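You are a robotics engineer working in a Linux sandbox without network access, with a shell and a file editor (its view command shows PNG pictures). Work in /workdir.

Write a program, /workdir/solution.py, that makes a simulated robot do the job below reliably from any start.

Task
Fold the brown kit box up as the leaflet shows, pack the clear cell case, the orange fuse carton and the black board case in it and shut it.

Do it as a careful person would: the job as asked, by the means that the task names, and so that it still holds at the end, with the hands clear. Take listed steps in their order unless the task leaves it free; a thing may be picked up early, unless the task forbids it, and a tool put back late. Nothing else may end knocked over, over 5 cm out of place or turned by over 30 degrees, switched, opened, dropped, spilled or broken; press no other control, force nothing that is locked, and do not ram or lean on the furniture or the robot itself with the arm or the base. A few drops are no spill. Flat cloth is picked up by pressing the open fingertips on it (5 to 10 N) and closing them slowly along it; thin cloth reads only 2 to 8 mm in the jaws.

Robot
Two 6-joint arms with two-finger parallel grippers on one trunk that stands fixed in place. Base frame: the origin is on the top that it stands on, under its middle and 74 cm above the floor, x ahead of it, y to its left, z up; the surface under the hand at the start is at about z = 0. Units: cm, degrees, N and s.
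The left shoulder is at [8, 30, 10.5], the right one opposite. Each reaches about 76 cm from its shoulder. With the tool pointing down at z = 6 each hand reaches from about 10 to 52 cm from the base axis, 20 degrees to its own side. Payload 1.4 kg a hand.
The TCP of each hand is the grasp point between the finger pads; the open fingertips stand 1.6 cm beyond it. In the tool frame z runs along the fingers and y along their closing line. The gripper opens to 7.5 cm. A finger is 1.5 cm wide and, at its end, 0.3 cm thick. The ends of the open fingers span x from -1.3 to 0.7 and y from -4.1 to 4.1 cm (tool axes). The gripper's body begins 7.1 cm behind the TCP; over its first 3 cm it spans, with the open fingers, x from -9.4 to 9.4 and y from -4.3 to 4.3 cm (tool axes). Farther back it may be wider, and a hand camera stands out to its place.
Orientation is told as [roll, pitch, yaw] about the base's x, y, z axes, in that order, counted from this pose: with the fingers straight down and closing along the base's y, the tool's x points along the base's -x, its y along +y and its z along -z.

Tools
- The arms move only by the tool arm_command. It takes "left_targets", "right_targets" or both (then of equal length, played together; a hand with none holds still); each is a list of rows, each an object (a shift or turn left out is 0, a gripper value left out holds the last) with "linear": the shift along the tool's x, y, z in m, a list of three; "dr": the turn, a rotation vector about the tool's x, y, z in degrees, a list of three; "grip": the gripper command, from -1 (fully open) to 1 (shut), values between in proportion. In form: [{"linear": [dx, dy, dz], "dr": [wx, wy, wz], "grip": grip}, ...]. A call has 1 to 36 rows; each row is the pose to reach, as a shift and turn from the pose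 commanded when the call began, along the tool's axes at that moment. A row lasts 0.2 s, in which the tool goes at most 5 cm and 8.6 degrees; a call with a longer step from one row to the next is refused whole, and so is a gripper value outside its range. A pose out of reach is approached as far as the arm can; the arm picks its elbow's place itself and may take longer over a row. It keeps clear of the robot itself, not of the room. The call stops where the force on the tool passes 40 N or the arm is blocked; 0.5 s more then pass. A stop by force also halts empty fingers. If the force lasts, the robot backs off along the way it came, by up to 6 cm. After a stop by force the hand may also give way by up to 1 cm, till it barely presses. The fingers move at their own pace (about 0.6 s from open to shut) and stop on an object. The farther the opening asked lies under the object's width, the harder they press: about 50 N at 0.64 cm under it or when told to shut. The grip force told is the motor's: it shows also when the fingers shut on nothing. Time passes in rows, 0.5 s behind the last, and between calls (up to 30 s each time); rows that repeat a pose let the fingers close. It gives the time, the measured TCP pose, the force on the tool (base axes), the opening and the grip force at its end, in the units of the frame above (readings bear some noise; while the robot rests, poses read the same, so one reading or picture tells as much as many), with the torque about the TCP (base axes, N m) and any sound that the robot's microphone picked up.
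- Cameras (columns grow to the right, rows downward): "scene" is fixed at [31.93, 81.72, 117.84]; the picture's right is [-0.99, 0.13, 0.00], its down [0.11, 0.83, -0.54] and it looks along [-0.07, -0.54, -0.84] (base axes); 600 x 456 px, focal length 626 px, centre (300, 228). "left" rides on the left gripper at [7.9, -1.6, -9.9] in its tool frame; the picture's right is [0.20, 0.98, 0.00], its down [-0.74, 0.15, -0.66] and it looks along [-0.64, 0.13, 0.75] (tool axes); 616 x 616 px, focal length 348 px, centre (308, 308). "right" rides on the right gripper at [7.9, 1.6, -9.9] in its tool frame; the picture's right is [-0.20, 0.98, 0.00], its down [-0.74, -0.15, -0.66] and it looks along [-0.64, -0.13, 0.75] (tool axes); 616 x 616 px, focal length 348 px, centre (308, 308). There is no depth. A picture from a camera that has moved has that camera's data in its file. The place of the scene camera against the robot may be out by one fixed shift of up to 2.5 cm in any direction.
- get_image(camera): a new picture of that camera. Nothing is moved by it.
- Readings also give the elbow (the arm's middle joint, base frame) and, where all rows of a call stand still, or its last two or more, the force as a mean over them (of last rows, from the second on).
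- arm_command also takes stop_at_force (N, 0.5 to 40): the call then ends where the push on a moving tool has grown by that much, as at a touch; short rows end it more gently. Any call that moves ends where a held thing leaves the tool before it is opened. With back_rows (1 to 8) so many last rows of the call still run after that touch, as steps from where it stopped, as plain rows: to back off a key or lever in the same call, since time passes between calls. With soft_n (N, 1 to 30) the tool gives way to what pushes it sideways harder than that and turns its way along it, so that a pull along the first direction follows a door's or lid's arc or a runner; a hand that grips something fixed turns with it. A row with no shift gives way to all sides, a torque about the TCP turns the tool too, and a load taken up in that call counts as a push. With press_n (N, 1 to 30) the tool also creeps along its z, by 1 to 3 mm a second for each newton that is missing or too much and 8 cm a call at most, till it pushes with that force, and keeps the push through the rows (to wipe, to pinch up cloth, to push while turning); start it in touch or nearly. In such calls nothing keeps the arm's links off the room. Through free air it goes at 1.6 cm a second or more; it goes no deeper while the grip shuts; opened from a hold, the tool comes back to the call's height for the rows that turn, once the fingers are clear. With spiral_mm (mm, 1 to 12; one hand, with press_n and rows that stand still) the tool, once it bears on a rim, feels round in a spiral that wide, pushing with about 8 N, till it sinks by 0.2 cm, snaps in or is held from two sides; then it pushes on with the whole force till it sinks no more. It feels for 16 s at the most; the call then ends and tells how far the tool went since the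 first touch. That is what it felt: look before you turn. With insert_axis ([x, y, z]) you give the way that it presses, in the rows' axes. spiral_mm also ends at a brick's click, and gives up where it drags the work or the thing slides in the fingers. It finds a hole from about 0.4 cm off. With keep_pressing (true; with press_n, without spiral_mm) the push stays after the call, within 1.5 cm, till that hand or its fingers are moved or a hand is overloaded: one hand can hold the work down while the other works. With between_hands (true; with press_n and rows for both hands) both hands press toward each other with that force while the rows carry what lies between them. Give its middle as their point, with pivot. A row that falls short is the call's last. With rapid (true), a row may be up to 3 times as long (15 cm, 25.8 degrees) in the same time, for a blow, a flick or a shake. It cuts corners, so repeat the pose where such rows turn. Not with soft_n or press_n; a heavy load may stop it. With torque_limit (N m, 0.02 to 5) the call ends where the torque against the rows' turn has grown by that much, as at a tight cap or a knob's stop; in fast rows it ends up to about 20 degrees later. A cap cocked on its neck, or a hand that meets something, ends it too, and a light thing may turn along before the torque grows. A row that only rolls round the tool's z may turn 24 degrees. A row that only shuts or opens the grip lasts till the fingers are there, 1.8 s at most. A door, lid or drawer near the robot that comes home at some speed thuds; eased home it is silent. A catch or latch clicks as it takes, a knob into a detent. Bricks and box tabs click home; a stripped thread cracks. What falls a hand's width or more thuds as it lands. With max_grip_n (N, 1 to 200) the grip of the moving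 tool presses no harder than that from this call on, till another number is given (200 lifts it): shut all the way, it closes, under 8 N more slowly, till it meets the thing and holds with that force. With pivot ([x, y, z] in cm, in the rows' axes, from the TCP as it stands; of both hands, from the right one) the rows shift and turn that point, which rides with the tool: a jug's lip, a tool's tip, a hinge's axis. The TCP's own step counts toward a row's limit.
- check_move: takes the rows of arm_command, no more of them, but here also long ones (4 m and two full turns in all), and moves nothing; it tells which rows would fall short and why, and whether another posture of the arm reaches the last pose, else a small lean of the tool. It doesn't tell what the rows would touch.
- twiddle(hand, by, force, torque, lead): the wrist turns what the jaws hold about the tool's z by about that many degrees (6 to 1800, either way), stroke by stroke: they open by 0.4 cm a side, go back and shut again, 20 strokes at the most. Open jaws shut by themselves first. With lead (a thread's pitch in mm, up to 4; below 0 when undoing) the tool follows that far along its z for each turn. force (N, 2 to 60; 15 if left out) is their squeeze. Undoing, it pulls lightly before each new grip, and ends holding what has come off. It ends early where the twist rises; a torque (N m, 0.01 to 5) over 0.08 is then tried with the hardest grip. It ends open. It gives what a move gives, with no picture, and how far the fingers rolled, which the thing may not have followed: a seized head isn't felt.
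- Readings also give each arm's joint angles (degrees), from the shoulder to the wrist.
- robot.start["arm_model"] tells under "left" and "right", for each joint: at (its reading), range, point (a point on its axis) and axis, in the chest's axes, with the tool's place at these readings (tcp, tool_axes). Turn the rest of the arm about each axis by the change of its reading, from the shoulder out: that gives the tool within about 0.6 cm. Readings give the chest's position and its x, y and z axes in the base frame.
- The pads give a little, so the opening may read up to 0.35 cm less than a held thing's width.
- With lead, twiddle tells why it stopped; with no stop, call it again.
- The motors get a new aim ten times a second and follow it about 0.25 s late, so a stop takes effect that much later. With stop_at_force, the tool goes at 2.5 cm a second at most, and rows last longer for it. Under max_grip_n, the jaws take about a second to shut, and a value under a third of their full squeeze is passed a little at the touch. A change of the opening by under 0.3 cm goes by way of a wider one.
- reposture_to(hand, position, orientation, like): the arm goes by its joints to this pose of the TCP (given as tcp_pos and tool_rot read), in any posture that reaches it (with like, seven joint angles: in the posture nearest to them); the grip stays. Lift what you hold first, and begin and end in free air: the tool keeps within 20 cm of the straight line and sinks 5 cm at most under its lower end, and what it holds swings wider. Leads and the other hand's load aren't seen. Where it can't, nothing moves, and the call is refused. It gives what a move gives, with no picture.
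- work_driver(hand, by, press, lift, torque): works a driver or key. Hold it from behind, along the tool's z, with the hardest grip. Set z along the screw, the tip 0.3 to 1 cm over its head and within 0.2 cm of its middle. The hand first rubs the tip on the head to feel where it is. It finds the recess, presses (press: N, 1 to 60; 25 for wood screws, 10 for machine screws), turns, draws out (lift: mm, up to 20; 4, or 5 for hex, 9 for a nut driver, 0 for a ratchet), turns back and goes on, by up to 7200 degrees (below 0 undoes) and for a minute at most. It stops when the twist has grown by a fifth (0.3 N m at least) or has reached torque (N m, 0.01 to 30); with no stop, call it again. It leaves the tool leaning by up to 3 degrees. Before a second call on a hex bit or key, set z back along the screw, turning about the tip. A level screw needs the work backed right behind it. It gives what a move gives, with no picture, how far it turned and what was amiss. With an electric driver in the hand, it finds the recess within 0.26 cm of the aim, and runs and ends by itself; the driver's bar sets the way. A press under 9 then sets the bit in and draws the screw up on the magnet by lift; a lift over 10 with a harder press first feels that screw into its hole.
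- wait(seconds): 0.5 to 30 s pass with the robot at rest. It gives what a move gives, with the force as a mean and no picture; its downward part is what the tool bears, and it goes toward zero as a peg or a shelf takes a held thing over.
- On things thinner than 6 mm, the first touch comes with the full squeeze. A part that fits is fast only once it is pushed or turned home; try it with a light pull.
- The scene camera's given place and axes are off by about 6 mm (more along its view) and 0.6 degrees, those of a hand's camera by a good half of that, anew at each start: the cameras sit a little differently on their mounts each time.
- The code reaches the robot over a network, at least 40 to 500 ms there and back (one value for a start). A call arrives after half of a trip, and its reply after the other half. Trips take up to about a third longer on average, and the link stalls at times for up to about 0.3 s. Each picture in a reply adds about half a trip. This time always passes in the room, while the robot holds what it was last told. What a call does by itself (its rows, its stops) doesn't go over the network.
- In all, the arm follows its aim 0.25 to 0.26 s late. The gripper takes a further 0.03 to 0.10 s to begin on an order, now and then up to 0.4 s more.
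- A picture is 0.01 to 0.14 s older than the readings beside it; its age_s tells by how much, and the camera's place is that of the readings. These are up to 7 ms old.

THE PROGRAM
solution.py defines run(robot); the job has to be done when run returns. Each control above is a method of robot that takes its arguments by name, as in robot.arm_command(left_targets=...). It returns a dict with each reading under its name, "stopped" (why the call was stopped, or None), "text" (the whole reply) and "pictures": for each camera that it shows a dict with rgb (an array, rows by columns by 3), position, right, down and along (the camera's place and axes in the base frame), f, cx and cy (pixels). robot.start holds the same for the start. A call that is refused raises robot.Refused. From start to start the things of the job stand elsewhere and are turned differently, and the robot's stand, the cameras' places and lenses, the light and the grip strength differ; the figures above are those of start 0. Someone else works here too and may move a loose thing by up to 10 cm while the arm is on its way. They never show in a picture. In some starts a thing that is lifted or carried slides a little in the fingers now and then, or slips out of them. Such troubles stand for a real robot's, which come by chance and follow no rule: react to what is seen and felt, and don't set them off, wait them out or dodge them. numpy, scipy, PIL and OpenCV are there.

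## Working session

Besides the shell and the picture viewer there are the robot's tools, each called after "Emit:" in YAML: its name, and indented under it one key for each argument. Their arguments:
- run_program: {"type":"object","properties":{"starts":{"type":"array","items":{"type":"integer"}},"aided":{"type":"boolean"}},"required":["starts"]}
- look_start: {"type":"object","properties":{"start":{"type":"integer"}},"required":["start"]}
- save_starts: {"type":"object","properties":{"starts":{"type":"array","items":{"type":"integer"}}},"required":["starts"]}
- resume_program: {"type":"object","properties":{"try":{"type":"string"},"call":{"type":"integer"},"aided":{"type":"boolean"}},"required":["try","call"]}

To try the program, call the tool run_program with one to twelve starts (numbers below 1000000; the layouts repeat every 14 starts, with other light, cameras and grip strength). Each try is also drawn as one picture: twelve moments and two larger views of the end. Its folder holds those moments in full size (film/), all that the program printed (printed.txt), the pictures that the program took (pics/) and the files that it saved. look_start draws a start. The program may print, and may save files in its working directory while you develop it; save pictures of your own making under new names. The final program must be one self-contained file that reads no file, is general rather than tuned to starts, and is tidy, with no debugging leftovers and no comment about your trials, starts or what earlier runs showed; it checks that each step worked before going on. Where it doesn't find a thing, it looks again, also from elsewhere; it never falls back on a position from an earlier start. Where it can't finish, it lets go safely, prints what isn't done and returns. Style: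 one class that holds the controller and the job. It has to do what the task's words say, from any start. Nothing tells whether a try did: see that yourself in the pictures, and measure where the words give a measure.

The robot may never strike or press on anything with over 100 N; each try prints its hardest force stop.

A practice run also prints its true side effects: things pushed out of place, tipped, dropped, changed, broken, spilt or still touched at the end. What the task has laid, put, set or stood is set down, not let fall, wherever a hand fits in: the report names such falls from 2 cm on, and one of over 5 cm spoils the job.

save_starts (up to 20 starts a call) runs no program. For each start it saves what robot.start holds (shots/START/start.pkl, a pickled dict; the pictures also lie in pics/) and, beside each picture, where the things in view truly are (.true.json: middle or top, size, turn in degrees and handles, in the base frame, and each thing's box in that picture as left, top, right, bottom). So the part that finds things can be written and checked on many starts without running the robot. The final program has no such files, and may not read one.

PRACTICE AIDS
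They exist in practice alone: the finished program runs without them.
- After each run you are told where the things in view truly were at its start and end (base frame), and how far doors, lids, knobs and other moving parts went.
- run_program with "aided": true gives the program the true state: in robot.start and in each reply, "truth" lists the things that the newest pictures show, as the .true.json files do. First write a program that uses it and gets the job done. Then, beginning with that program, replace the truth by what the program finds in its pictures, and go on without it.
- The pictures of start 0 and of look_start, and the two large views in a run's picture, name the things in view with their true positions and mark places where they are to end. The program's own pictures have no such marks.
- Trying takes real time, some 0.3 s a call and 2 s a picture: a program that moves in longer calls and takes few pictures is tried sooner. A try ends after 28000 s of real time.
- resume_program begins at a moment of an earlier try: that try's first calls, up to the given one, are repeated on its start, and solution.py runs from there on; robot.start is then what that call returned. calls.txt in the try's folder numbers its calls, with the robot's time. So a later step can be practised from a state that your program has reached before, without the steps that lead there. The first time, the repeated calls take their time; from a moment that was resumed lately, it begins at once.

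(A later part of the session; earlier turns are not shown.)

```bash
cd /workdir; wc -l src/* dev/*.py; cat src/00_head.py
```

```text
   178 src/00_head.py
   290 src/05_box.py
   261 src/10_motion.py
   129 src/20_plans.py
   133 src/40_shift.py
    31 dev/dry.py
    51 dev/flat.py
    36 dev/kin.py
     7 dev/kp.py
    18 dev/load.py
    15 dev/mont.py
    54 dev/ops.py
   316 dev/ramp_old.py
    66 dev/rig.py
    83 dev/rig2.py
     9 dev/scan.py
    31 dev/show.py
    17 dev/st.py
    21 dev/t1.py
    64 dev/t2.py
    28 dev/t3.py
    30 dev/t4.py
    14 dev/t5.py
   135 dev/tail.py
   132 dev/tail_ramp.py
    22 dev/top.py
    19 dev/why.py
  2190 total
"""Folds the kit box, packs the three things and shuts the lid.

Lengths are in cm, angles in degrees, forces in N. The box frame has its origin in the middle of the
box's floor, X toward the lid and Y to the left of that.
"""
from collections import namedtuple
from itertools import product

import cv2
import numpy as np
from scipy import ndimage
from scipy.optimize import least_squares
from scipy.spatial.transform import Rotation

X, Y, Z = np.eye(3)
HANDS = ('left', 'right')
SIDE = {'left': 1, 'right': -1}
OTHER = {'left': 'right', 'right': 'left'}

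# ---------------------------------------------------------------- the arms
JOINTS = [0, 1, 3, 4, 5, 6]
LIMITS = np.array([[-148, -88, 2, -88, 2, -118], [173, 118, 175, 88, 178, 118]], float)
STIFFNESS = np.array([80, 80, 80, 10, 10, 10.])          # N m per radian
FRICTION = np.array([.25, .65, .4, .55, .5, .45])         # degrees that a moving joint trails its aim
SWING = np.array([1, 1, 1, .6, .6, .4])                   # how much a degree of each joint moves the hand
DOWN = np.diag([-1., 1, -1])
TIP = np.array([0, 0, 1.6])
OPEN = 7.5
SLACK = .3                                                # play between the motors' readings and loaded fingertips
HOVER = 3.2 * Z
PARKED = np.array([0, -42, 95, 78, 90, 0.])

# Balls round the links: link number, place in the link's axes, radius.
BALLS = np.array([
    [0, 0, 0, -2, 4.5], [1, 0, 0, 0, 4.5], [1, 0, 0, 7, 3.5], [1, 0, 0, 13, 3.5], [1, 0, 0, 20, 3.8],
    [2, 0, 0, 0, 5], [2, 5, 0, 5, 4.4], [2, 11, 0, 6, 3.3], [2, 17, 0, 6, 3.3], [3, 0, 0, 0, 3.8],
    [3, 5.5, 0, -7.4, 4.6], [4, 0, 0, 0, 3.6], [5, -4.4, 0, -13, 3.6],
    [5, -1.8, 2.2, -8.4, 2.7], [5, -1.8, -2.2, -8.4, 2.7], [5, -6.8, 2.2, -8.4, 2.7], [5, -6.8, -2.2, -8.4, 2.7],
    [5, 3.8, -.9, -11.5, 1.3], [5, 8.4, -1.6, -10.4, 2.3],
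    [5, -1.6, 1, -4.5, 2.3], [5, -1.6, -1, -4.5, 2.3], [5, -6, 1, -5, 2.1], [5, -6, -1, -5, 2.1],
    [5, -1.2, .3, -1.4, 1.7], [5, -1.2, -.3, -1.4, 1.7], [5, 0, .1, .8, .8], [5, 0, -.1, .8, .8]])
FEET = np.array([(6, 30 * s + y, 2.6) for s in (1, -1) for y in (-7.3, -3.6, 3.6, 7.3)])      # balls round the arms' base plates
WRIST, CAMERA, FINGERS = 9, 17, 19                        # first ball of each group

# One point of a hand's way: fingertips' middle, tool axes, opening, force to exert, and which finger exerts it.
Way = namedtuple('Way', 'tip axes width force finger', defaults=(0., np.zeros(3), 0))


def vec(*values):
    return np.array(values, float)


def unit(v):
    return v / np.linalg.norm(v, axis=-1, keepdims=True)


def cos(degrees):
    return np.cos(np.radians(degrees))


def sin(degrees):
    return np.sin(np.radians(degrees))


def wrap(degrees):
    return (degrees + 180) % 360 - 180


def heading(degrees):
    return vec(cos(degrees), sin(degrees), 0)


def apply(R, v):
    return (R @ np.asarray(v, float)[..., None])[..., 0]


def inverse(R):
    return np.swapaxes(R, -1, -2)


def about(axis, degrees):
    """Turn about a unit axis; degrees may be an array."""
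    K = np.cross(np.eye(3), axis)
    a = np.radians(np.asarray(degrees, float))[..., None, None]
    return np.eye(3) + np.sin(a) * K + (1 - np.cos(a)) * (K @ K)


def spin(rotation_vector):
    angle = np.linalg.norm(rotation_vector)
    return about(np.asarray(rotation_vector) / angle, angle) if angle > 1e-12 else np.eye(3)


def spin_of(R):
    return Rotation.from_matrix(R).as_rotvec(degrees=True)


def tool_axes(along, closing):
    """Axes of a tool whose fingers point along one line and close as nearly as may be along another."""
    z = unit(along)
    y = unit(closing - z * (closing @ z))
    return np.array([np.cross(y, z), y, z]).T


def links(hand, q):
    """Origins and axes of the six links for joint angles q; the last is the TCP with the tool's axes."""
    side, q = SIDE[hand], np.asarray(q, float)
    R = [about(Z, -side * q[..., 0])]
    for axis, angle in ((Y, q[..., 1]), (Y, q[..., 2] - 90), (Y, q[..., 3] - 90), (X, side * (q[..., 4] - 90))):
        R.append(R[-1] @ about(axis, angle))
    R.append(R[-1] @ about(Z, side * q[..., 5]) @ DOWN)
    p = [vec(6, 30 * side, 6.4) + 0 * R[0][..., 0]]
    for k, step in ((0, (2, 0, 4.1)), (1, (0, 0, 26.4)), (2, (24.5, 0, 6)), (3, (0, 0, -7.4)), (5, (4.4, 0, 16.6))):
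        p.append(p[-1] + R[k] @ vec(*step))
    return np.stack(p, -2), np.stack(R, -3)


def joint_angles(hand, tcp, axes):
    """Joint angles for a pose of the TCP, and the cm by which it lies inside the arm's reach."""
    side = SIDE[hand]
    wrist = tcp - axes @ vec(4.4, 0, 16.6) - vec(6, 30 * side, 10.5)
    azimuth = np.degrees(np.arctan2(wrist[..., 1], wrist[..., 0]))
    M = about(Z, -azimuth) @ axes @ DOWN
    pitch = np.degrees(np.arctan2(M[..., 0, 2], M[..., 2, 2]))
    sway = -np.degrees(np.arcsin(np.clip(M[..., 1, 2], -1, 1)))
    roll = np.degrees(np.arctan2(M[..., 1, 0], M[..., 1, 1]))
    out = np.hypot(wrist[..., 0], wrist[..., 1]) - 2 + 7.4 * sin(pitch)
    up = wrist[..., 2] + 7.4 * cos(pitch)
    upper, fore = 26.4, np.hypot(24.5, 6)
    bend = np.arccos(np.clip((out ** 2 + up ** 2 - upper ** 2 - fore ** 2) / (2 * upper * fore), -1, 1))
    shoulder = np.degrees(np.arctan2(out, up) - np.arctan2(fore * np.sin(bend), upper + fore * np.cos(bend)))
    elbow = np.degrees(bend + np.arctan2(6, 24.5))
    nod = wrap(pitch + 180 - shoulder - elbow)
    q = np.stack([-side * azimuth, shoulder, elbow, nod, 90 + side * sway, side * roll], -1)
    return q, upper + fore - np.hypot(out, up)


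def joint_torques(hand, p, R, point, force):
    """Torques (N m) of a force at a point of the tool about the six joints."""
    side = SIDE[hand]
    axes = np.stack([-side * R[..., 0, :, 2], R[..., 1, :, 1], R[..., 2, :, 1], R[..., 3, :, 1],
                     side * R[..., 4, :, 0], side * R[..., 4, :, 2]], -2)
    arms = point[..., None, :] - p[..., [0, 1, 2, 3, 4, 4], :]
    return np.sum(axes * np.cross(arms, np.asarray(force, float)[..., None, :]), -1) / 100


def weight_torques(hand, q):
    p, R = links(hand, q)
    total = 0
    for link, kg in enumerate((1.2, 1., .45, .4), 1):
        middle = (p[..., link, :] + p[..., min(link + 1, 4), :]) / 2
        total = total + joint_torques(hand, p, R, middle, -9.81 * kg * Z) * (np.arange(6) <= link)
    return total + joint_torques(hand, p, R, p[..., 5, :] + R[..., 5, :, :] @ vec(-4.4, 0, -9.5), -9.81 * .7 * Z)


def balls(hand, q, width):
    """Middles of the balls that stand for an arm."""
    p, R = links(hand, q)
    link = BALLS[:, 0].astype(int)
    local = np.broadcast_to(BALLS[:, 1:4], np.shape(q)[:-1] + (len(BALLS), 3)).copy()
    local[..., CAMERA:FINGERS, 1] *= SIDE[hand]
    local[..., FINGERS:, 1] += np.sign(BALLS[FINGERS:, 2]) * np.asarray(width, float)[..., None] / 2
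    return p[..., link, :] + apply(R[..., link, :, :], local)


def gaps(a, radii_a, b, radii_b):
    """Least gap between two sets of balls."""
    squares = (a ** 2).sum(-1)[..., None] + (b ** 2).sum(-1)[..., None, :] - 2 * a @ inverse(b)
    return (np.sqrt(np.maximum(squares, 0)) - radii_a[:, None] - radii_b).min((-1, -2))


def block(middle, yaw, size, slope=0.):
    """Planes of an upright block standing on the table; its -Y face may lean back by slope."""
    R = about(Z, yaw)
    normals = np.array([R @ X, -R @ X, R @ Y, R @ (-Y * cos(slope) + Z * sin(slope)), Z])
    foot = vec(middle[0], middle[1], 0)
    points = foot + np.array([R @ X * size[0], -R @ X * size[0], R @ Y * size[1], -R @ Y * size[1], 2 * Z * size[2]]) / 2
    return normals, np.sum(normals * points, 1)
```

```bash
cd /workdir; cat src/05_box.py
```

```text
# ---------------------------------------------------------------- the box
CARD = .3
Panel = namedtuple('Panel', 'parent hinge outward outline')


def both_halves(half):
    return half + [(x, -y) for x, y in half[::-1]]


def cut_panels():
    """The blank as it lies flat: each panel with its parent, a point of its crease, the way it runs on, its outline."""
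    panels = {'floor': (None, (0, 0), X, both_halves([(6.4, 9.15), (-6.4, 9.15)])),
              'front': ('floor', (-6.4, 0), -X, both_halves([(-6.4, 9.15), (-10.33, 9.15)])),
              'rim': ('front', (-10.33, 0), -X, both_halves([(-10.33, 8.87), (-11.02, 8.86)])),
              'inner': ('rim', (-11.02, 0), -X, both_halves([(-11.02, 8.86), (-14.57, 8.59), (-14.58, 6.9), (-14.87, 6.7),
                                                             (-14.87, 3.5), (-14.58, 3.3)])),
              'back': ('floor', (6.4, 0), X, both_halves([(10.3, 8.95), (6.4, 8.95)])),
              'lid': ('back', (10.3, 0), X, both_halves([(22.13, 8.7), (10.3, 8.7)])),
              'flap': ('lid', (22.13, 0), X, both_halves([(25.15, 7.04), (22.13, 8.17)]))}
    for name, s in SIDE.items():
        def flip(points):
            return [(x, y * s) for x, y in points[::s]]
        side = name + ' side'
        panels[side] = ('floor', (0, 9.15 * s), Y * s, flip([(6.05, 9.15), (6.05, 13.03), (-6.05, 13.03), (-6.05, 9.15)]))
        panels[name + ' front ear'] = (side, (-6.05, 11 * s), -X, flip(
            [(-6.05, 9.45), (-6.05, 12.83), (-8.96, 12.83), (-11, 11.82), (-11, 9.45)]))
        panels[name + ' back ear'] = (side, (6.05, 11 * s), X, flip(
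            [(10.8, 9.45), (10.8, 11.81), (8.76, 12.82), (6.05, 12.82), (6.05, 9.45)]))
        panels[name + ' wing'] = ('lid', (17.3, 8.7 * s), Y * s, flip(
            [(21.44, 8.7), (20.27, 11.76), (14.37, 11.76), (12.78, 10.96), (11.44, 9.92), (10.84, 8.7)]))
    return {name: Panel(parent, vec(*hinge, CARD / 2), outward, np.array([(x, y, CARD / 2) for x, y in outline]))
            for name, (parent, hinge, outward, outline) in panels.items()}


PANELS = cut_panels()


def frame_of(pose):
    """Axes and origin of something that lies on the table at (x, y, yaw)."""
    return about(Z, pose[2]), vec(pose[0], pose[1], 0)


def panel_frames(pose, folds):
    """For each panel, the turn and shift that take it from the flat blank to its place."""
    frames = {'floor': frame_of(pose)}
    for name, panel in PANELS.items():
        if panel.parent:
            R, t = frames[panel.parent]
            fold = about(np.cross(panel.outward, Z), folds.get(name, 0.))
            frames[name] = R @ fold, t + R @ (panel.hinge - fold @ panel.hinge)
    return frames


def spread(outline, step):
    """Points along a flat outline and over its inside."""
    points = [a + (b - a) * k for a, b in zip(outline, np.roll(outline, -1, 0))
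              for k in np.arange(0, 1, 1 / np.ceil(np.linalg.norm(b - a) / step))]
    low, high = outline.min(0), outline.max(0)
    contour = outline[:, :2].astype(np.float32)
    points += [vec(x, y, low[2]) for x in np.arange(low[0] + step, high[0], step)
               for y in np.arange(low[1] + step, high[1], step) if cv2.pointPolygonTest(contour, (x, y), True) > step / 3]
    return np.array(points)


PANEL_POINTS = {name: spread(panel.outline, 1.8) for name, panel in PANELS.items()}


def box_points(pose, folds, without=()):
    return np.vstack([PANEL_POINTS[name] @ R.T + t for name, (R, t) in panel_frames(pose, folds).items()
                      if name not in without])


def placed(ways, pose):
    """Ways given in the box frame, in the robot's frame."""
    R, t = frame_of(pose)
    return [w._replace(tip=R @ w.tip + t, axes=R @ w.axes, force=R @ w.force) for w in ways]


def stacked(ways):
    """The fields of a list of ways as arrays."""
    return Way(*(np.array(field, float) for field in zip(*ways)))


def between(start, ways, step, turn=6., newtons=3.):
    """The ways with as many points between them as keep each row within a step, a turn and a change of force."""
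    rows = []
    for end in ways:
        rotation = spin_of(inverse(start.axes) @ end.axes)
        count = max(np.linalg.norm(end.tip - start.tip) / step, np.linalg.norm(rotation) / turn,
                    np.linalg.norm(end.force - start.force) / newtons, abs(end.width - start.width) / 1.5)
        count = max(1, int(np.ceil(count - 1e-6)))
        for k in np.arange(1, count + 1) / count:
            rows.append(Way(start.tip + (end.tip - start.tip) * k, start.axes @ spin(rotation * k),
                            start.width + (end.width - start.width) * k,
                            start.force + (end.force - start.force) * k, end.finger))
        start = end
    return rows


def pad(point, push, finger, tilt=4., width=OPEN, force=np.zeros(3), lean=0.):
    """The pose that has the end of one finger's inner face at a point, facing the way of the push."""
    across = push * cos(tilt) + Z * sin(tilt)
    axes = about(across, lean) @ tool_axes(push * sin(tilt) - Z * cos(tilt), -finger * across)
    return Way(point + across * width / 2, axes, width, force, finger)


def leaning(azimuth, lean, roll):
    """Axes of a tool whose wrist stands off toward an azimuth, rolled about its fingers."""
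    return about(Z, azimuth) @ about(Y, lean) @ about(Z, roll) @ DOWN


def arc(hinge, push, angle, radius):
    """A point of a panel that has been raised by an angle from lying flat against the push."""
    return hinge + (Z * sin(angle) - push * cos(angle)) * radius


def normal(push, angle):
    """The way in which such a panel moves on."""
    return push * sin(angle) + Z * cos(angle)


def prise_ways(hinge, push, length, squeeze, finger):
    """Raises a flat panel a little, by the friction of a finger that is pushed hard against its edge."""
    def at(angle, beyond=0., height=-.15, force=0 * Z):
        return pad(arc(hinge, push, angle, length + beyond) + height * Z, push, finger, 7, 4.5, force)

    return {'down': [at(0, 1.4, 3), at(0, 1.2, .5), at(0, 1, force=-8 * Z)],
            'bite': [at(0, force=.4 * squeeze * push - 11 * Z), at(0, force=squeeze * push - 9 * Z), at(0, force=squeeze * push - 2 * Z)],
            'lift': [at(a, force=squeeze * (min(.3, a / 50) * normal(push, a) - arc(0, push, a - 6, 1))) for a in range(9, 40, 3)],
            'let go': [at(24, force=5 * push), at(24), at(20, 1.4)]}


def crease_ways(hinge, push, length, angle, finger):
    """Sweeps a panel that stands a little off the table over to an angle, and follows it back to its rest."""
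    def at(a, force=0 * Z, clear=0.):
        point = arc(hinge, push, a, length - 1) - .15 * normal(push, a)
        if a < 88:
            point = arc(hinge, push, a, length) - Z - .15 * push
        return pad(np.maximum(point - clear * push, vec(-99, -99, .15)), push, finger, 10, 4.5, force)

    sweep = [at(45, 9 * push + Z)]
    sweep += [at(a, 4.5 * normal(push, a) + 1.5 * push) for a in np.arange(60, angle - 10, 15)]
    sweep += [at(angle, 8 * normal(push, angle))] * 3
    back = [at(a, clear=.4) for a in (*np.arange(angle - 20, 85, -20), 70)]
    return {'sweep': sweep, 'back': back + [back[-1]._replace(tip=back[-1].tip + 5 * Z)]}


def finger_end(depth):
    """Corners of the shut fingers' last cm, from the tip, in the tool's axes."""
    return np.array([(x, s * (.25 + .17 * d), -d) for d in (0, depth) for x in (.7, -.4 - .9 * d) for s in (1, -1)])


def ear_ways(side, end, lean, leaning_to, heel):
    """Leads an ear round its upright crease with the shut fingertips, then sets the side upright again.

    Directions are told as the ear's angle at which its outer face looks that way; heel is a first and a last one.
    Gives None unless the very tips touch the ear at first: a touch higher up would push the side over instead.
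    """
    def outside(a):
        return side * Y * cos(a) + end * X * sin(a)

    def axes_at(a):
        return about(np.cross(Z, outside(leaning_to)), lean) @ tool_axes(-Z, np.cross(Z, outside(np.interp(a, (0, 150), heel))))

    def reach(a, depth):
        return (-finger_end(depth) @ axes_at(a).T @ outside(a)).max()

    def at(a, clear=0., newtons=0., above=0.):
        height = np.interp(a, (0, 70), (.9, 2.2))
        tip = vec(6.05 * end, 9.45 * side, height + above) + 3.4 * outside(a + 90)
        return Way(tip + (.15 + clear + reach(a, 3.3 - height)) * outside(a), axes_at(a), 0., -newtons * outside(a))

    def beside(clear, height, newtons=0.):
        return Way(vec(4 * end, (9.3 + reach(0, 1) + clear) * side, height), axes_at(0), 0., -newtons * side * Y)

    if any((-finger_end(1)[4:] @ axes_at(a).T @ outside(a)).max() > reach(a, 0) - .06 for a in (-10, 10, 30)):
        return None
    return {'down': [at(-40, 1, above=4), at(-40, 1)],
            'sweep': [at(a, newtons=1.2) for a in (-25, -5, 15, 35, 55, 75, 95, 115, 135, 148)],
            'back': [at(a, .3) for a in (125, 100, 75)] + [at(75, .3, above=3)],
            'square': [beside(1.3, 5.2), beside(1.3, 2.8), beside(-.15, 2.8, 1.5), beside(1, 2.8), beside(1, 5.2)]}


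def side_grip(side, x, closing, lean):
    """The jaws round a standing side."""
    return Way(vec(x, 9.4 * side, 1.3), about(Y, lean) @ tool_axes(-Z, closing * Y), 3.5)


def tipped(end, angle):
    """Turn and shift that tip the box over the crease of its front (-1) or back (1) wall."""
    R, hinge = about(Y, end * angle), vec(6.4 * end, 0, .15)
    return R, hinge - R @ hinge


def chain_ways(hinge, push, reach, finger, angles):
    """Raises a row of panels whose end is a little off the table through some angles."""
    def at(a):
        overlap, tilt = np.interp(a, (14, 32, 50, 70), (1.6, 2, 2.2, 2.1)), np.interp(a, (50, 70, 90), (20, 12, 0))
        tip = arc(hinge, push, a, reach) - overlap * Z if a < 70 else arc(hinge, push, a, reach - overlap)
        return pad(tip - .15 * push, push, finger, tilt, 4.5, 26 / reach * unit(push + normal(push, a)))

    return {'under': [pad(arc(hinge, push, 0, reach + 1) + h * Z, push, finger, 20, 4.5) for h in (3.5, .15)],
            'raise': [at(a) for a in angles]}


def roll_ways(y, finger):
    """Starts the rim's first crease, rolls the inner wall over the ears and pushes its foot home."""
    upright, foot = pad(0, X, finger, 0).axes, vec(-6.4, y, .15)

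    def pinching(front, newtons=0., width=0.):
        return Way(arc(foot, X, front, 3.93) + .25 * Z, upright, width, -newtons * normal(X, front))

    def pressing(x, z, force=0 * Z, tilt=0., width=4.):
        return pad(vec(x, y, z), -X, -finger, tilt, width, force)

    def clinching(tilt, newtons):
        return pressing(-5.5, 1.15, -newtons * Z, tilt, 1.1 + .03 * tilt)._replace(width=0.)

    def rolling(front, rim, inner, newtons, slant=0., tilt=0.):
        angle = front + rim + inner
        x, _, z = arc(foot, X, front, 3.93) + arc(0, X, front + rim, .69) + arc(0, X, angle, 2.9) - .15 * normal(X, angle)
        return pressing(x - .25 * (angle < 180), z, newtons * normal(X, angle + slant), tilt)

    return {'pinch': [pinching(90, width=2.)] + [pinching(90)] * 2,
            'bend': [pinching(a, n) for a, n in ((70, 0), (50, 3), (28, 6), (8, 6))],
            'behind': [pinching(45), pinching(45, width=4.)] + [pressing(x, z) for x, z in ((-7, 8.3), (-14, 8.3), (-14, 4.2))],
            'roll': [rolling(20, 42, 0, 0), rolling(38, 44, 0, 1), rolling(55, 46, 0, 2), rolling(72, 48, 0, 3), rolling(86, 52, 3, 3.5), rolling(90, 64, 8, 5)],
            'tuck': [rolling(90, 74, 16, 7.5, 10), rolling(90, 78, 35, 8.5, 10, 3), rolling(90, 80, 55, 8, 0, 6),
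                     rolling(90, 84, 75, 8, -10, 7)],
            'near': [pressing(-4.6, 1.2, -7 * X, 4, 2.4)] * 2,
            'clinch': [clinching(0, 0)] * 4,
            'latch': [clinching(tilt, 8) for tilt in (0, 7, 12, 17, 22)],
            'off': [pressing(-5, 1.2, tilt=8, width=3.)] * 2 + [pressing(-4.8, 6)]}


def shut_ways(y, finger):
    """Swings the lid over and presses it down."""
    def at(angle, radius, tilt, newtons):
        tip = arc(vec(6.4, y, 4.1), -X, angle, radius) - .3 * normal(-X, angle)
        return pad(tip, -X, finger, tilt, 0., newtons * normal(-X, angle))

    behind = pad(arc(vec(6.4, y, .15), -X, 38, 12), -X, finger, 60, 0.)
    return {'swing': [behind, at(55, 8.5, 55, 1), at(80, 8, 50, 2), at(110, 8, 45, 2), at(135, 8, 35, 2), at(160, 8, 30, 3)],
            'press': [at(180, 8, 25, 12)]}


def holds(points, newtons, pull=0 * Z):
    """Ways in which the shut fingertips can press on some points of the card."""
    return [Way(vec(*point, CARD), leaning(azimuth, lean, roll), 0., pull - newtons * Z)
            for point in points for lean in (12, 25, 38) for azimuth in range(0, 360, 30) for roll in range(0, 360, 45)]


class Trouble(Exception):
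    """A step cannot be done."""


# ---------------------------------------------------------------- the things to pack
Item = namedtuple('Item', 'size slot')                    # length, width, height; its Y in the box
ITEMS = {'clear cell case': Item(vec(7.4, 4.4, 2.3), 5.),
         'orange fuse carton': Item(vec(7.2, 3.2, 2.8), 0.),
         'black board case': Item(vec(7.7, 4.5, 2.2), -5.)}


def item_points(name, pose):
    """Points on the top of a thing that lies at (x, y, yaw)."""
    R, t = frame_of(pose)
    return np.array([(x, y, 1) for x in (-.5, -.17, .17, .5) for y in (-.5, 0, .5)]) * ITEMS[name].size @ R.T + t


def glide(corners, pivot, step=1.5, turn=5.):
    """Poses (x, y, yaw) along straight legs, turning about a point that lies on the thing's X axis."""
    corners = np.array([(*(vec(x, y, 0) + pivot * heading(yaw))[:2], yaw) for x, y, yaw in corners])
    poses = np.vstack([corners[:1]] + [
        np.linspace(a, b, 2 + int(max(np.linalg.norm((b - a)[:2]) / step, abs(b - a)[2] / turn)))[1:]
        for a, b in zip(corners, corners[1:])])
    return poses - pivot * np.c_[cos(poses[:, 2]), sin(poses[:, 2]), 0 * poses[:, 2]]


def riding(way, poses):
    """A way that is fixed to a thing, at each of the thing's poses."""
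    R, ones = about(Z, poses[:, 2]), np.ones(len(poses))
    return Way(R @ way.tip + poses * vec(1, 1, 0), R @ way.axes, way.width * ones, R @ way.force, way.finger * ones)


def pose_held(hand, grip):
    """The pose of a thing, from the pose of the hand and of its grip on the thing."""
    R = hand.axes @ grip.axes.T
    yaw = np.degrees(np.arctan2(R[1, 0] - R[0, 1], R[0, 0] + R[1, 1]))
    return vec(*(hand.tip - about(Z, yaw) @ grip.tip)[:2], yaw)
```

```bash
cd /workdir; cat src/10_motion.py
```

```text
class BoxPacker:
    """Moves the two arms, looks through the cameras and does the job."""

    def __init__(self, robot):
        self.robot = robot
        self.readings = robot.start
        self.errors = {hand: np.zeros(24) for hand in HANDS}
        self.sent = {hand: self.read_angles(hand) for hand in HANDS}
        self.wanted = dict(self.sent)
        self.trailing = {hand: np.zeros(6) for hand in HANDS}
        self.aim = {hand: self.here(hand) for hand in HANDS}
        self.random = np.random.default_rng(0)
        self.blocks = []
        self.pose = None
        self.folds = {}
        self.items = {}

    # ------------------------------------------------------------ where the hands are
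    def read_angles(self, hand):
        """The joint angles, taken from the finer readings of the TCP."""
        axes = Rotation.from_euler('xyz', self.readings[hand + '_tool_rot'], degrees=True).as_matrix() @ DOWN
        return joint_angles(hand, vec(*self.readings[hand + '_tcp_pos']), axes)[0]

    def tool(self, hand, q, errors=None):
        """True place of the TCP and true tool axes at joint readings q."""
        e = self.errors[hand] if errors is None else errors
        p, R = links(hand, q + e[:6] + e[6:12] * weight_torques(hand, q))
        stand, foot = spin(e[12:15]), vec(6, 30 * SIDE[hand], 6.4)
        return (p[..., 5, :] - foot) @ stand.T + foot + e[15:18], stand @ R[..., 5, :, :] @ spin(e[18:21])

    def angles(self, hand, tip, axes):
        """Joint readings at which the fingertips truly have this pose, and how far that is within reach."""
        e = self.errors[hand]
        stand, foot = spin(e[12:15]), vec(6, 30 * SIDE[hand], 6.4)
        q, reach = joint_angles(hand, (tip - axes @ TIP - foot - e[15:18]) @ stand + foot,
                                stand.T @ axes @ spin(-e[18:21]))
        return q - e[:6] - e[6:12] * weight_torques(hand, q - e[:6]), reach

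    def way_at(self, hand, q, width):
        tcp, axes = self.tool(hand, q)
        return Way(tcp + axes @ TIP, axes, width)

    def here(self, hand):
        return self.way_at(hand, self.read_angles(hand), min(self.readings[hand + '_gripper_width'], OPEN))

    def strain(self, hand, q, rows):
        """Degrees by which the soft joints must be led past q to exert the rows' forces."""
        p, R = links(hand, q)
        contact = TIP + (rows.finger * rows.width / 2)[..., None] * Y
        point = p[..., 5, :] + apply(R[..., 5, :, :], contact)
        return np.degrees(joint_torques(hand, p, R, point, rows.force) / STIFFNESS)

    # ------------------------------------------------------------ room to move
    def room(self, hand, q, width, points=None):
        """Least gap of an arm to the table, the trunk, its own base, the fixed things and some points."""
        middle, radius = balls(hand, q, width), BALLS[:, 4]
        body, own = self.body_room(hand, middle), slice(WRIST, -4)
        gap = np.minimum(body, (middle[..., own, 2] - radius[own]).min(-1))
        for normals, offsets in self.blocks:
            gap = np.minimum(gap, ((middle[..., 4:, :] @ normals.T - offsets).max(-1) - radius[4:]).min(-1))
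        if points is not None and len(points):
            gap = np.minimum(gap, gaps(middle[..., WRIST:, :], radius[WRIST:], points, np.zeros(len(points))))
        return gap

    @staticmethod
    def body_room(hand, middle):
        radius, height = BALLS[:, 4], middle[..., 2]
        trunk = np.hypot(middle[..., 0] - .3 + .28 * np.maximum(height - 11, 0), middle[..., 1]) - radius
        base = np.minimum(gaps(middle[..., WRIST + 1:, :], radius[WRIST + 1:], middle[..., :5, :], radius[:5]),
                          gaps(middle[..., WRIST + 1:, :], radius[WRIST + 1:], FEET, np.full(len(FEET), 4.3)))
        return np.minimum((trunk - np.interp(height, (4.5, 12.5), (6, 2.5))).min(-1), base - .5)

    def rate(self, hand, rows, points=None):
        """How much room (cm) the rows leave, and the arm's balls at them, both as it stands and as it is led."""
        q, reach = self.angles(hand, rows.tip, rows.axes)
        led = q + self.strain(hand, q, rows)
        true = q + self.errors[hand][:6]
        margin = np.minimum(np.minimum(led, q) - LIMITS[0], LIMITS[1] - np.maximum(led, q)).min(-1) / 3
        stiff = (np.minimum(q[..., 2], led[..., 2]) - 25) / 3
        led_balls = balls(hand, led, rows.width)
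        ahead = np.linalg.norm(links(hand, led)[0][..., 5, :] - links(hand, q)[0][..., 5, :], axis=-1)
        room = np.min([margin, stiff, reach * 5, 14 - ahead, self.room(hand, true, rows.width, points),
                       self.body_room(hand, led_balls)], 0)
        return room, np.stack([balls(hand, true, rows.width), led_balls])

    def other_arm(self, hand):
        other = OTHER[hand]
        width = self.aim[other].width
        return np.vstack([balls(other, self.wanted[other], width), balls(other, self.sent[other], width)])

    # ------------------------------------------------------------ moving
    def send(self, paths, **options):
        """Plays lists of (joint angles, opening) for one or both hands; tells whether all rows ran."""
        poses = {}
        for hand, (q, width) in paths.items():
            q, width = np.vstack([self.sent[hand], np.clip(q, LIMITS[0] + .7, LIMITS[1] - .7)]), np.r_[width[0], width]
            p, R = links(hand, q)
            steps = np.linalg.norm(np.diff(p[:, 5], axis=0), axis=1) / 4.2
            turns = np.linalg.norm(spin_of(inverse(R[:-1, 5]) @ R[1:, 5]), axis=1) / 7.5
            counts = np.ceil(np.maximum(np.maximum(steps, turns), .1)).astype(int)
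            at = np.concatenate([k + np.arange(1, n + 1) / n for k, n in enumerate(counts)])
            poses[hand] = np.array([np.interp(at, np.arange(len(q)), column) for column in (*q.T, width)]).T
        length = max(map(len, poses.values()))
        for first in range(0, length, 36):
            targets, last = {}, {}
            for hand, rows in poses.items():
                rows = rows[np.minimum(np.arange(first, min(first + 36, length)), len(rows) - 1)]
                p0, R0 = (x[5] for x in links(hand, self.sent[hand]))
                p, R = (x[:, 5] for x in links(hand, rows[:, :6]))
                grips = np.clip(1 - 2 * rows[:, 6] / OPEN, -1, 1)
                targets[hand + '_targets'] = [{'linear': list(map(float, shift)), 'dr': list(map(float, turn)), 'grip': float(grip)}
                                              for shift, turn, grip in zip((p - p0) @ R0 / 100, spin_of(R0.T @ R), grips)]
                last[hand] = rows[-1, :6]
            self.readings = self.robot.arm_command(**targets, **options)
            if self.readings['stopped'] or 'out of reach' in self.readings['text']:
                for hand in poses:
                    self.sent[hand] = self.wanted[hand] = self.read_angles(hand)
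                    self.aim[hand] = self.here(hand)
                return False
            self.sent.update(last)
        return True

    def lead(self, hand, q):
        """The joint aims that bring the joints to q against their friction."""
        aims = []
        for row in q:
            self.trailing[hand] = np.clip(self.trailing[hand] + (row - self.wanted[hand]) / .15, -1, 1)
            self.wanted[hand] = row
            aims.append(row + self.trailing[hand] * FRICTION)
        return np.array(aims)

    def move(self, ways, step=2., **options):
        """Takes the fingertips of one or both hands along ways in the robot's frame."""
        paths = {}
        for hand, list_ in ways.items():
            rows = between(self.aim[hand], list_, step)
            self.aim[hand], rows = rows[-1], stacked(rows)
            q = self.angles(hand, rows.tip, rows.axes)[0]
            paths[hand] = self.lead(hand, q) + self.strain(hand, q, rows), rows.width
        return self.send(paths, **options)

    def work(self, ways, step=2., **options):
        """The same for ways in the box frame."""
        return self.move({hand: placed(list_, self.pose) for hand, list_ in ways.items()}, step, **options)

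    def lag(self, hand, push):
        """How many cm the fingertips trail their aim along a push, and how many cm they give to each newton of it."""
        aim, q = self.aim[hand]._replace(force=push), self.wanted[hand]
        give = links(hand, q + self.strain(hand, q, stacked([aim]))[0])[0][5] - links(hand, q)[0][5]
        return (aim.tip - self.here(hand).tip) @ push, give @ push * 1.1

    def follow(self, hand, ways, most, step=1.):
        """Pushes something along ways in the box frame, with as much more or less force as keeps the fingers on them."""
        extra = 0.
        for way in between(self.aim[hand], placed(ways, self.pose), step, newtons=30):
            newtons = np.linalg.norm(way.force)
            push = way.force / max(newtons, 1e-6)
            extra = np.clip(extra, -newtons, most - newtons)
            self.move({hand: [way._replace(force=push * (newtons + extra))]}, .5)
            if newtons:
                behind, give = self.lag(hand, push)
                extra += .8 * (behind + SLACK) / give

    def rise(self, hand, height, width=None):
        """Eases off and takes the fingertips straight up."""
        now = self.aim[hand]._replace(force=0 * Z)
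        up = now._replace(tip=vec(now.tip[0], now.tip[1], max(height, now.tip[2])))
        return self.move({hand: [now, up] + ([] if width is None else [up._replace(width=width)])})

    def pause(self, seconds):
        self.readings = self.robot.wait(seconds=seconds)

    def obstacles(self, but=None):
        """Points on the standing parts of the box and on the things to pack."""
        points = [item_points(name, pose) for name, pose in self.items.items() if name != but]
        if self.pose is not None and but != 'box':
            points.append(box_points(self.pose, self.folds))
        points = np.vstack([np.zeros((0, 3))] + points)
        return points[points[:, 2] > .8]

    def route(self, hand, goal, width):
        """Joint angles that lead to the goal through free air, or None."""
        other, points, start = self.other_arm(hand), self.obstacles(), self.wanted[hand]

        def free_room(q):
            true = q + self.errors[hand][:6]
            middle = balls(hand, true, width)
            return np.min([self.room(hand, true, width, points), middle[:, -2:, 2].min(1) - 2,
                           gaps(middle, BALLS[:, 4], other, np.tile(BALLS[:, 4], 2)) - 1], 0)

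        def line(a, b):
            return np.linspace(a, b, int(np.abs((b - a) * SWING).max() / 2.5) + 2)[1:]

        def free_part(q):
            near = np.min([ends[k] - .3 + np.abs((q - end) * SWING).max(1) / 15 for k, end in enumerate((start, goal))], 0)
            return np.argmin(np.r_[free_room(q) > np.minimum(1.5, near), False])

        def grow(tree, toward):
            nearest = min(tree, key=lambda branch: np.abs((branch[-1] - toward) * SWING).sum())
            q = line(nearest[-1], toward)
            count = free_part(q)
            count = count if count == len(q) else count - 2
            if count > 0:
                tree.append(nearest + [q[count - 1]])
            return count == len(q)

        if (goal < LIMITS[0]).any() or (goal > LIMITS[1]).any():
            return None
        ends, trees = free_room(np.array([start, goal])), ([[start]], [[goal]])
        met = grow(trees[0], goal)
        for attempt in range(1500):
            if met:
                break
            first, second = trees[attempt % 2], trees[1 - attempt % 2]
            toward = first[self.random.integers(len(first))][-1] + self.random.normal(size=6) * 12 / SWING - vec(0, 8, 0, 0, 0, 0)
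            grow(first, np.clip(toward, LIMITS[0] + vec(5, 35, 25, 5, 20, 3), LIMITS[1] - vec(5, 5, 15, 3, 20, 3)))
            met = grow(second, first[-1][-1])
        if not met:
            return None
        corners, path = trees[0][-1] + trees[1][-1][::-1], [start]
        while len(corners) > 1:
            reach = next((k for k in range(len(corners) - 1, 1, -1)
                          if free_part(line(corners[0], corners[k])) == len(line(corners[0], corners[k]))), 1)
            path.extend(line(corners[0], corners[reach]))
            corners = corners[reach:]
        return np.array(path[1:])

    def travel(self, hand, way):
        """Takes a hand to a pose in the robot's frame by any free route."""
        goal = self.angles(hand, way.tip, way.axes)[0]
        q = self.route(hand, goal, max(way.width, self.aim[hand].width))
        if q is None:
            raise Trouble(f'the {hand} arm has no free way')
        self.aim[hand] = way._replace(force=0 * Z)
        if not self.send({hand: (self.lead(hand, q[::-2][::-1]), np.full(len(q[::2]), way.width))}):
            raise Trouble(f'the {hand} arm was stopped on its way')

    def settle(self, hand):
        """Gives the arm its place anew in so many words, for all other moves only count from the last."""
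        q = self.wanted[hand] + np.where(self.wanted[hand] > LIMITS.mean(0), -2, 2)
        p, R = links(hand, q)
        angles = Rotation.from_matrix(R[5] @ DOWN).as_euler('xyz', degrees=True)
        self.readings = self.robot.reposture_to(hand=hand, position=p[5].tolist(), orientation=angles.tolist(),
                                                like=np.insert(q, 2, 0).tolist())
        self.sent[hand] = self.wanted[hand] = q
        self.aim[hand] = self.way_at(hand, q, self.aim[hand].width)

    def park(self, hand, needed=None):
        """Folds an arm up over its base, turned away from the places that are needed, unless it is clear of them."""
        def gap(q):
            return gaps(balls(hand, q, OPEN)[2:], BALLS[2:, 4], needed, np.full(len(needed), 4.))

        q = PARKED
        if needed is not None:
            if gap(self.wanted[hand]) > 3 and self.aim[hand].tip[2] > 3:
                return
            q = max((PARKED + vec(turn, 0, 0, 0, 0, 0) for turn in (0, -30, 30, -60, -90)),
                    key=lambda q: min(gap(q), self.room(hand, q, OPEN), 3))
        self.travel(hand, self.way_at(hand, q, self.aim[hand].width))
```

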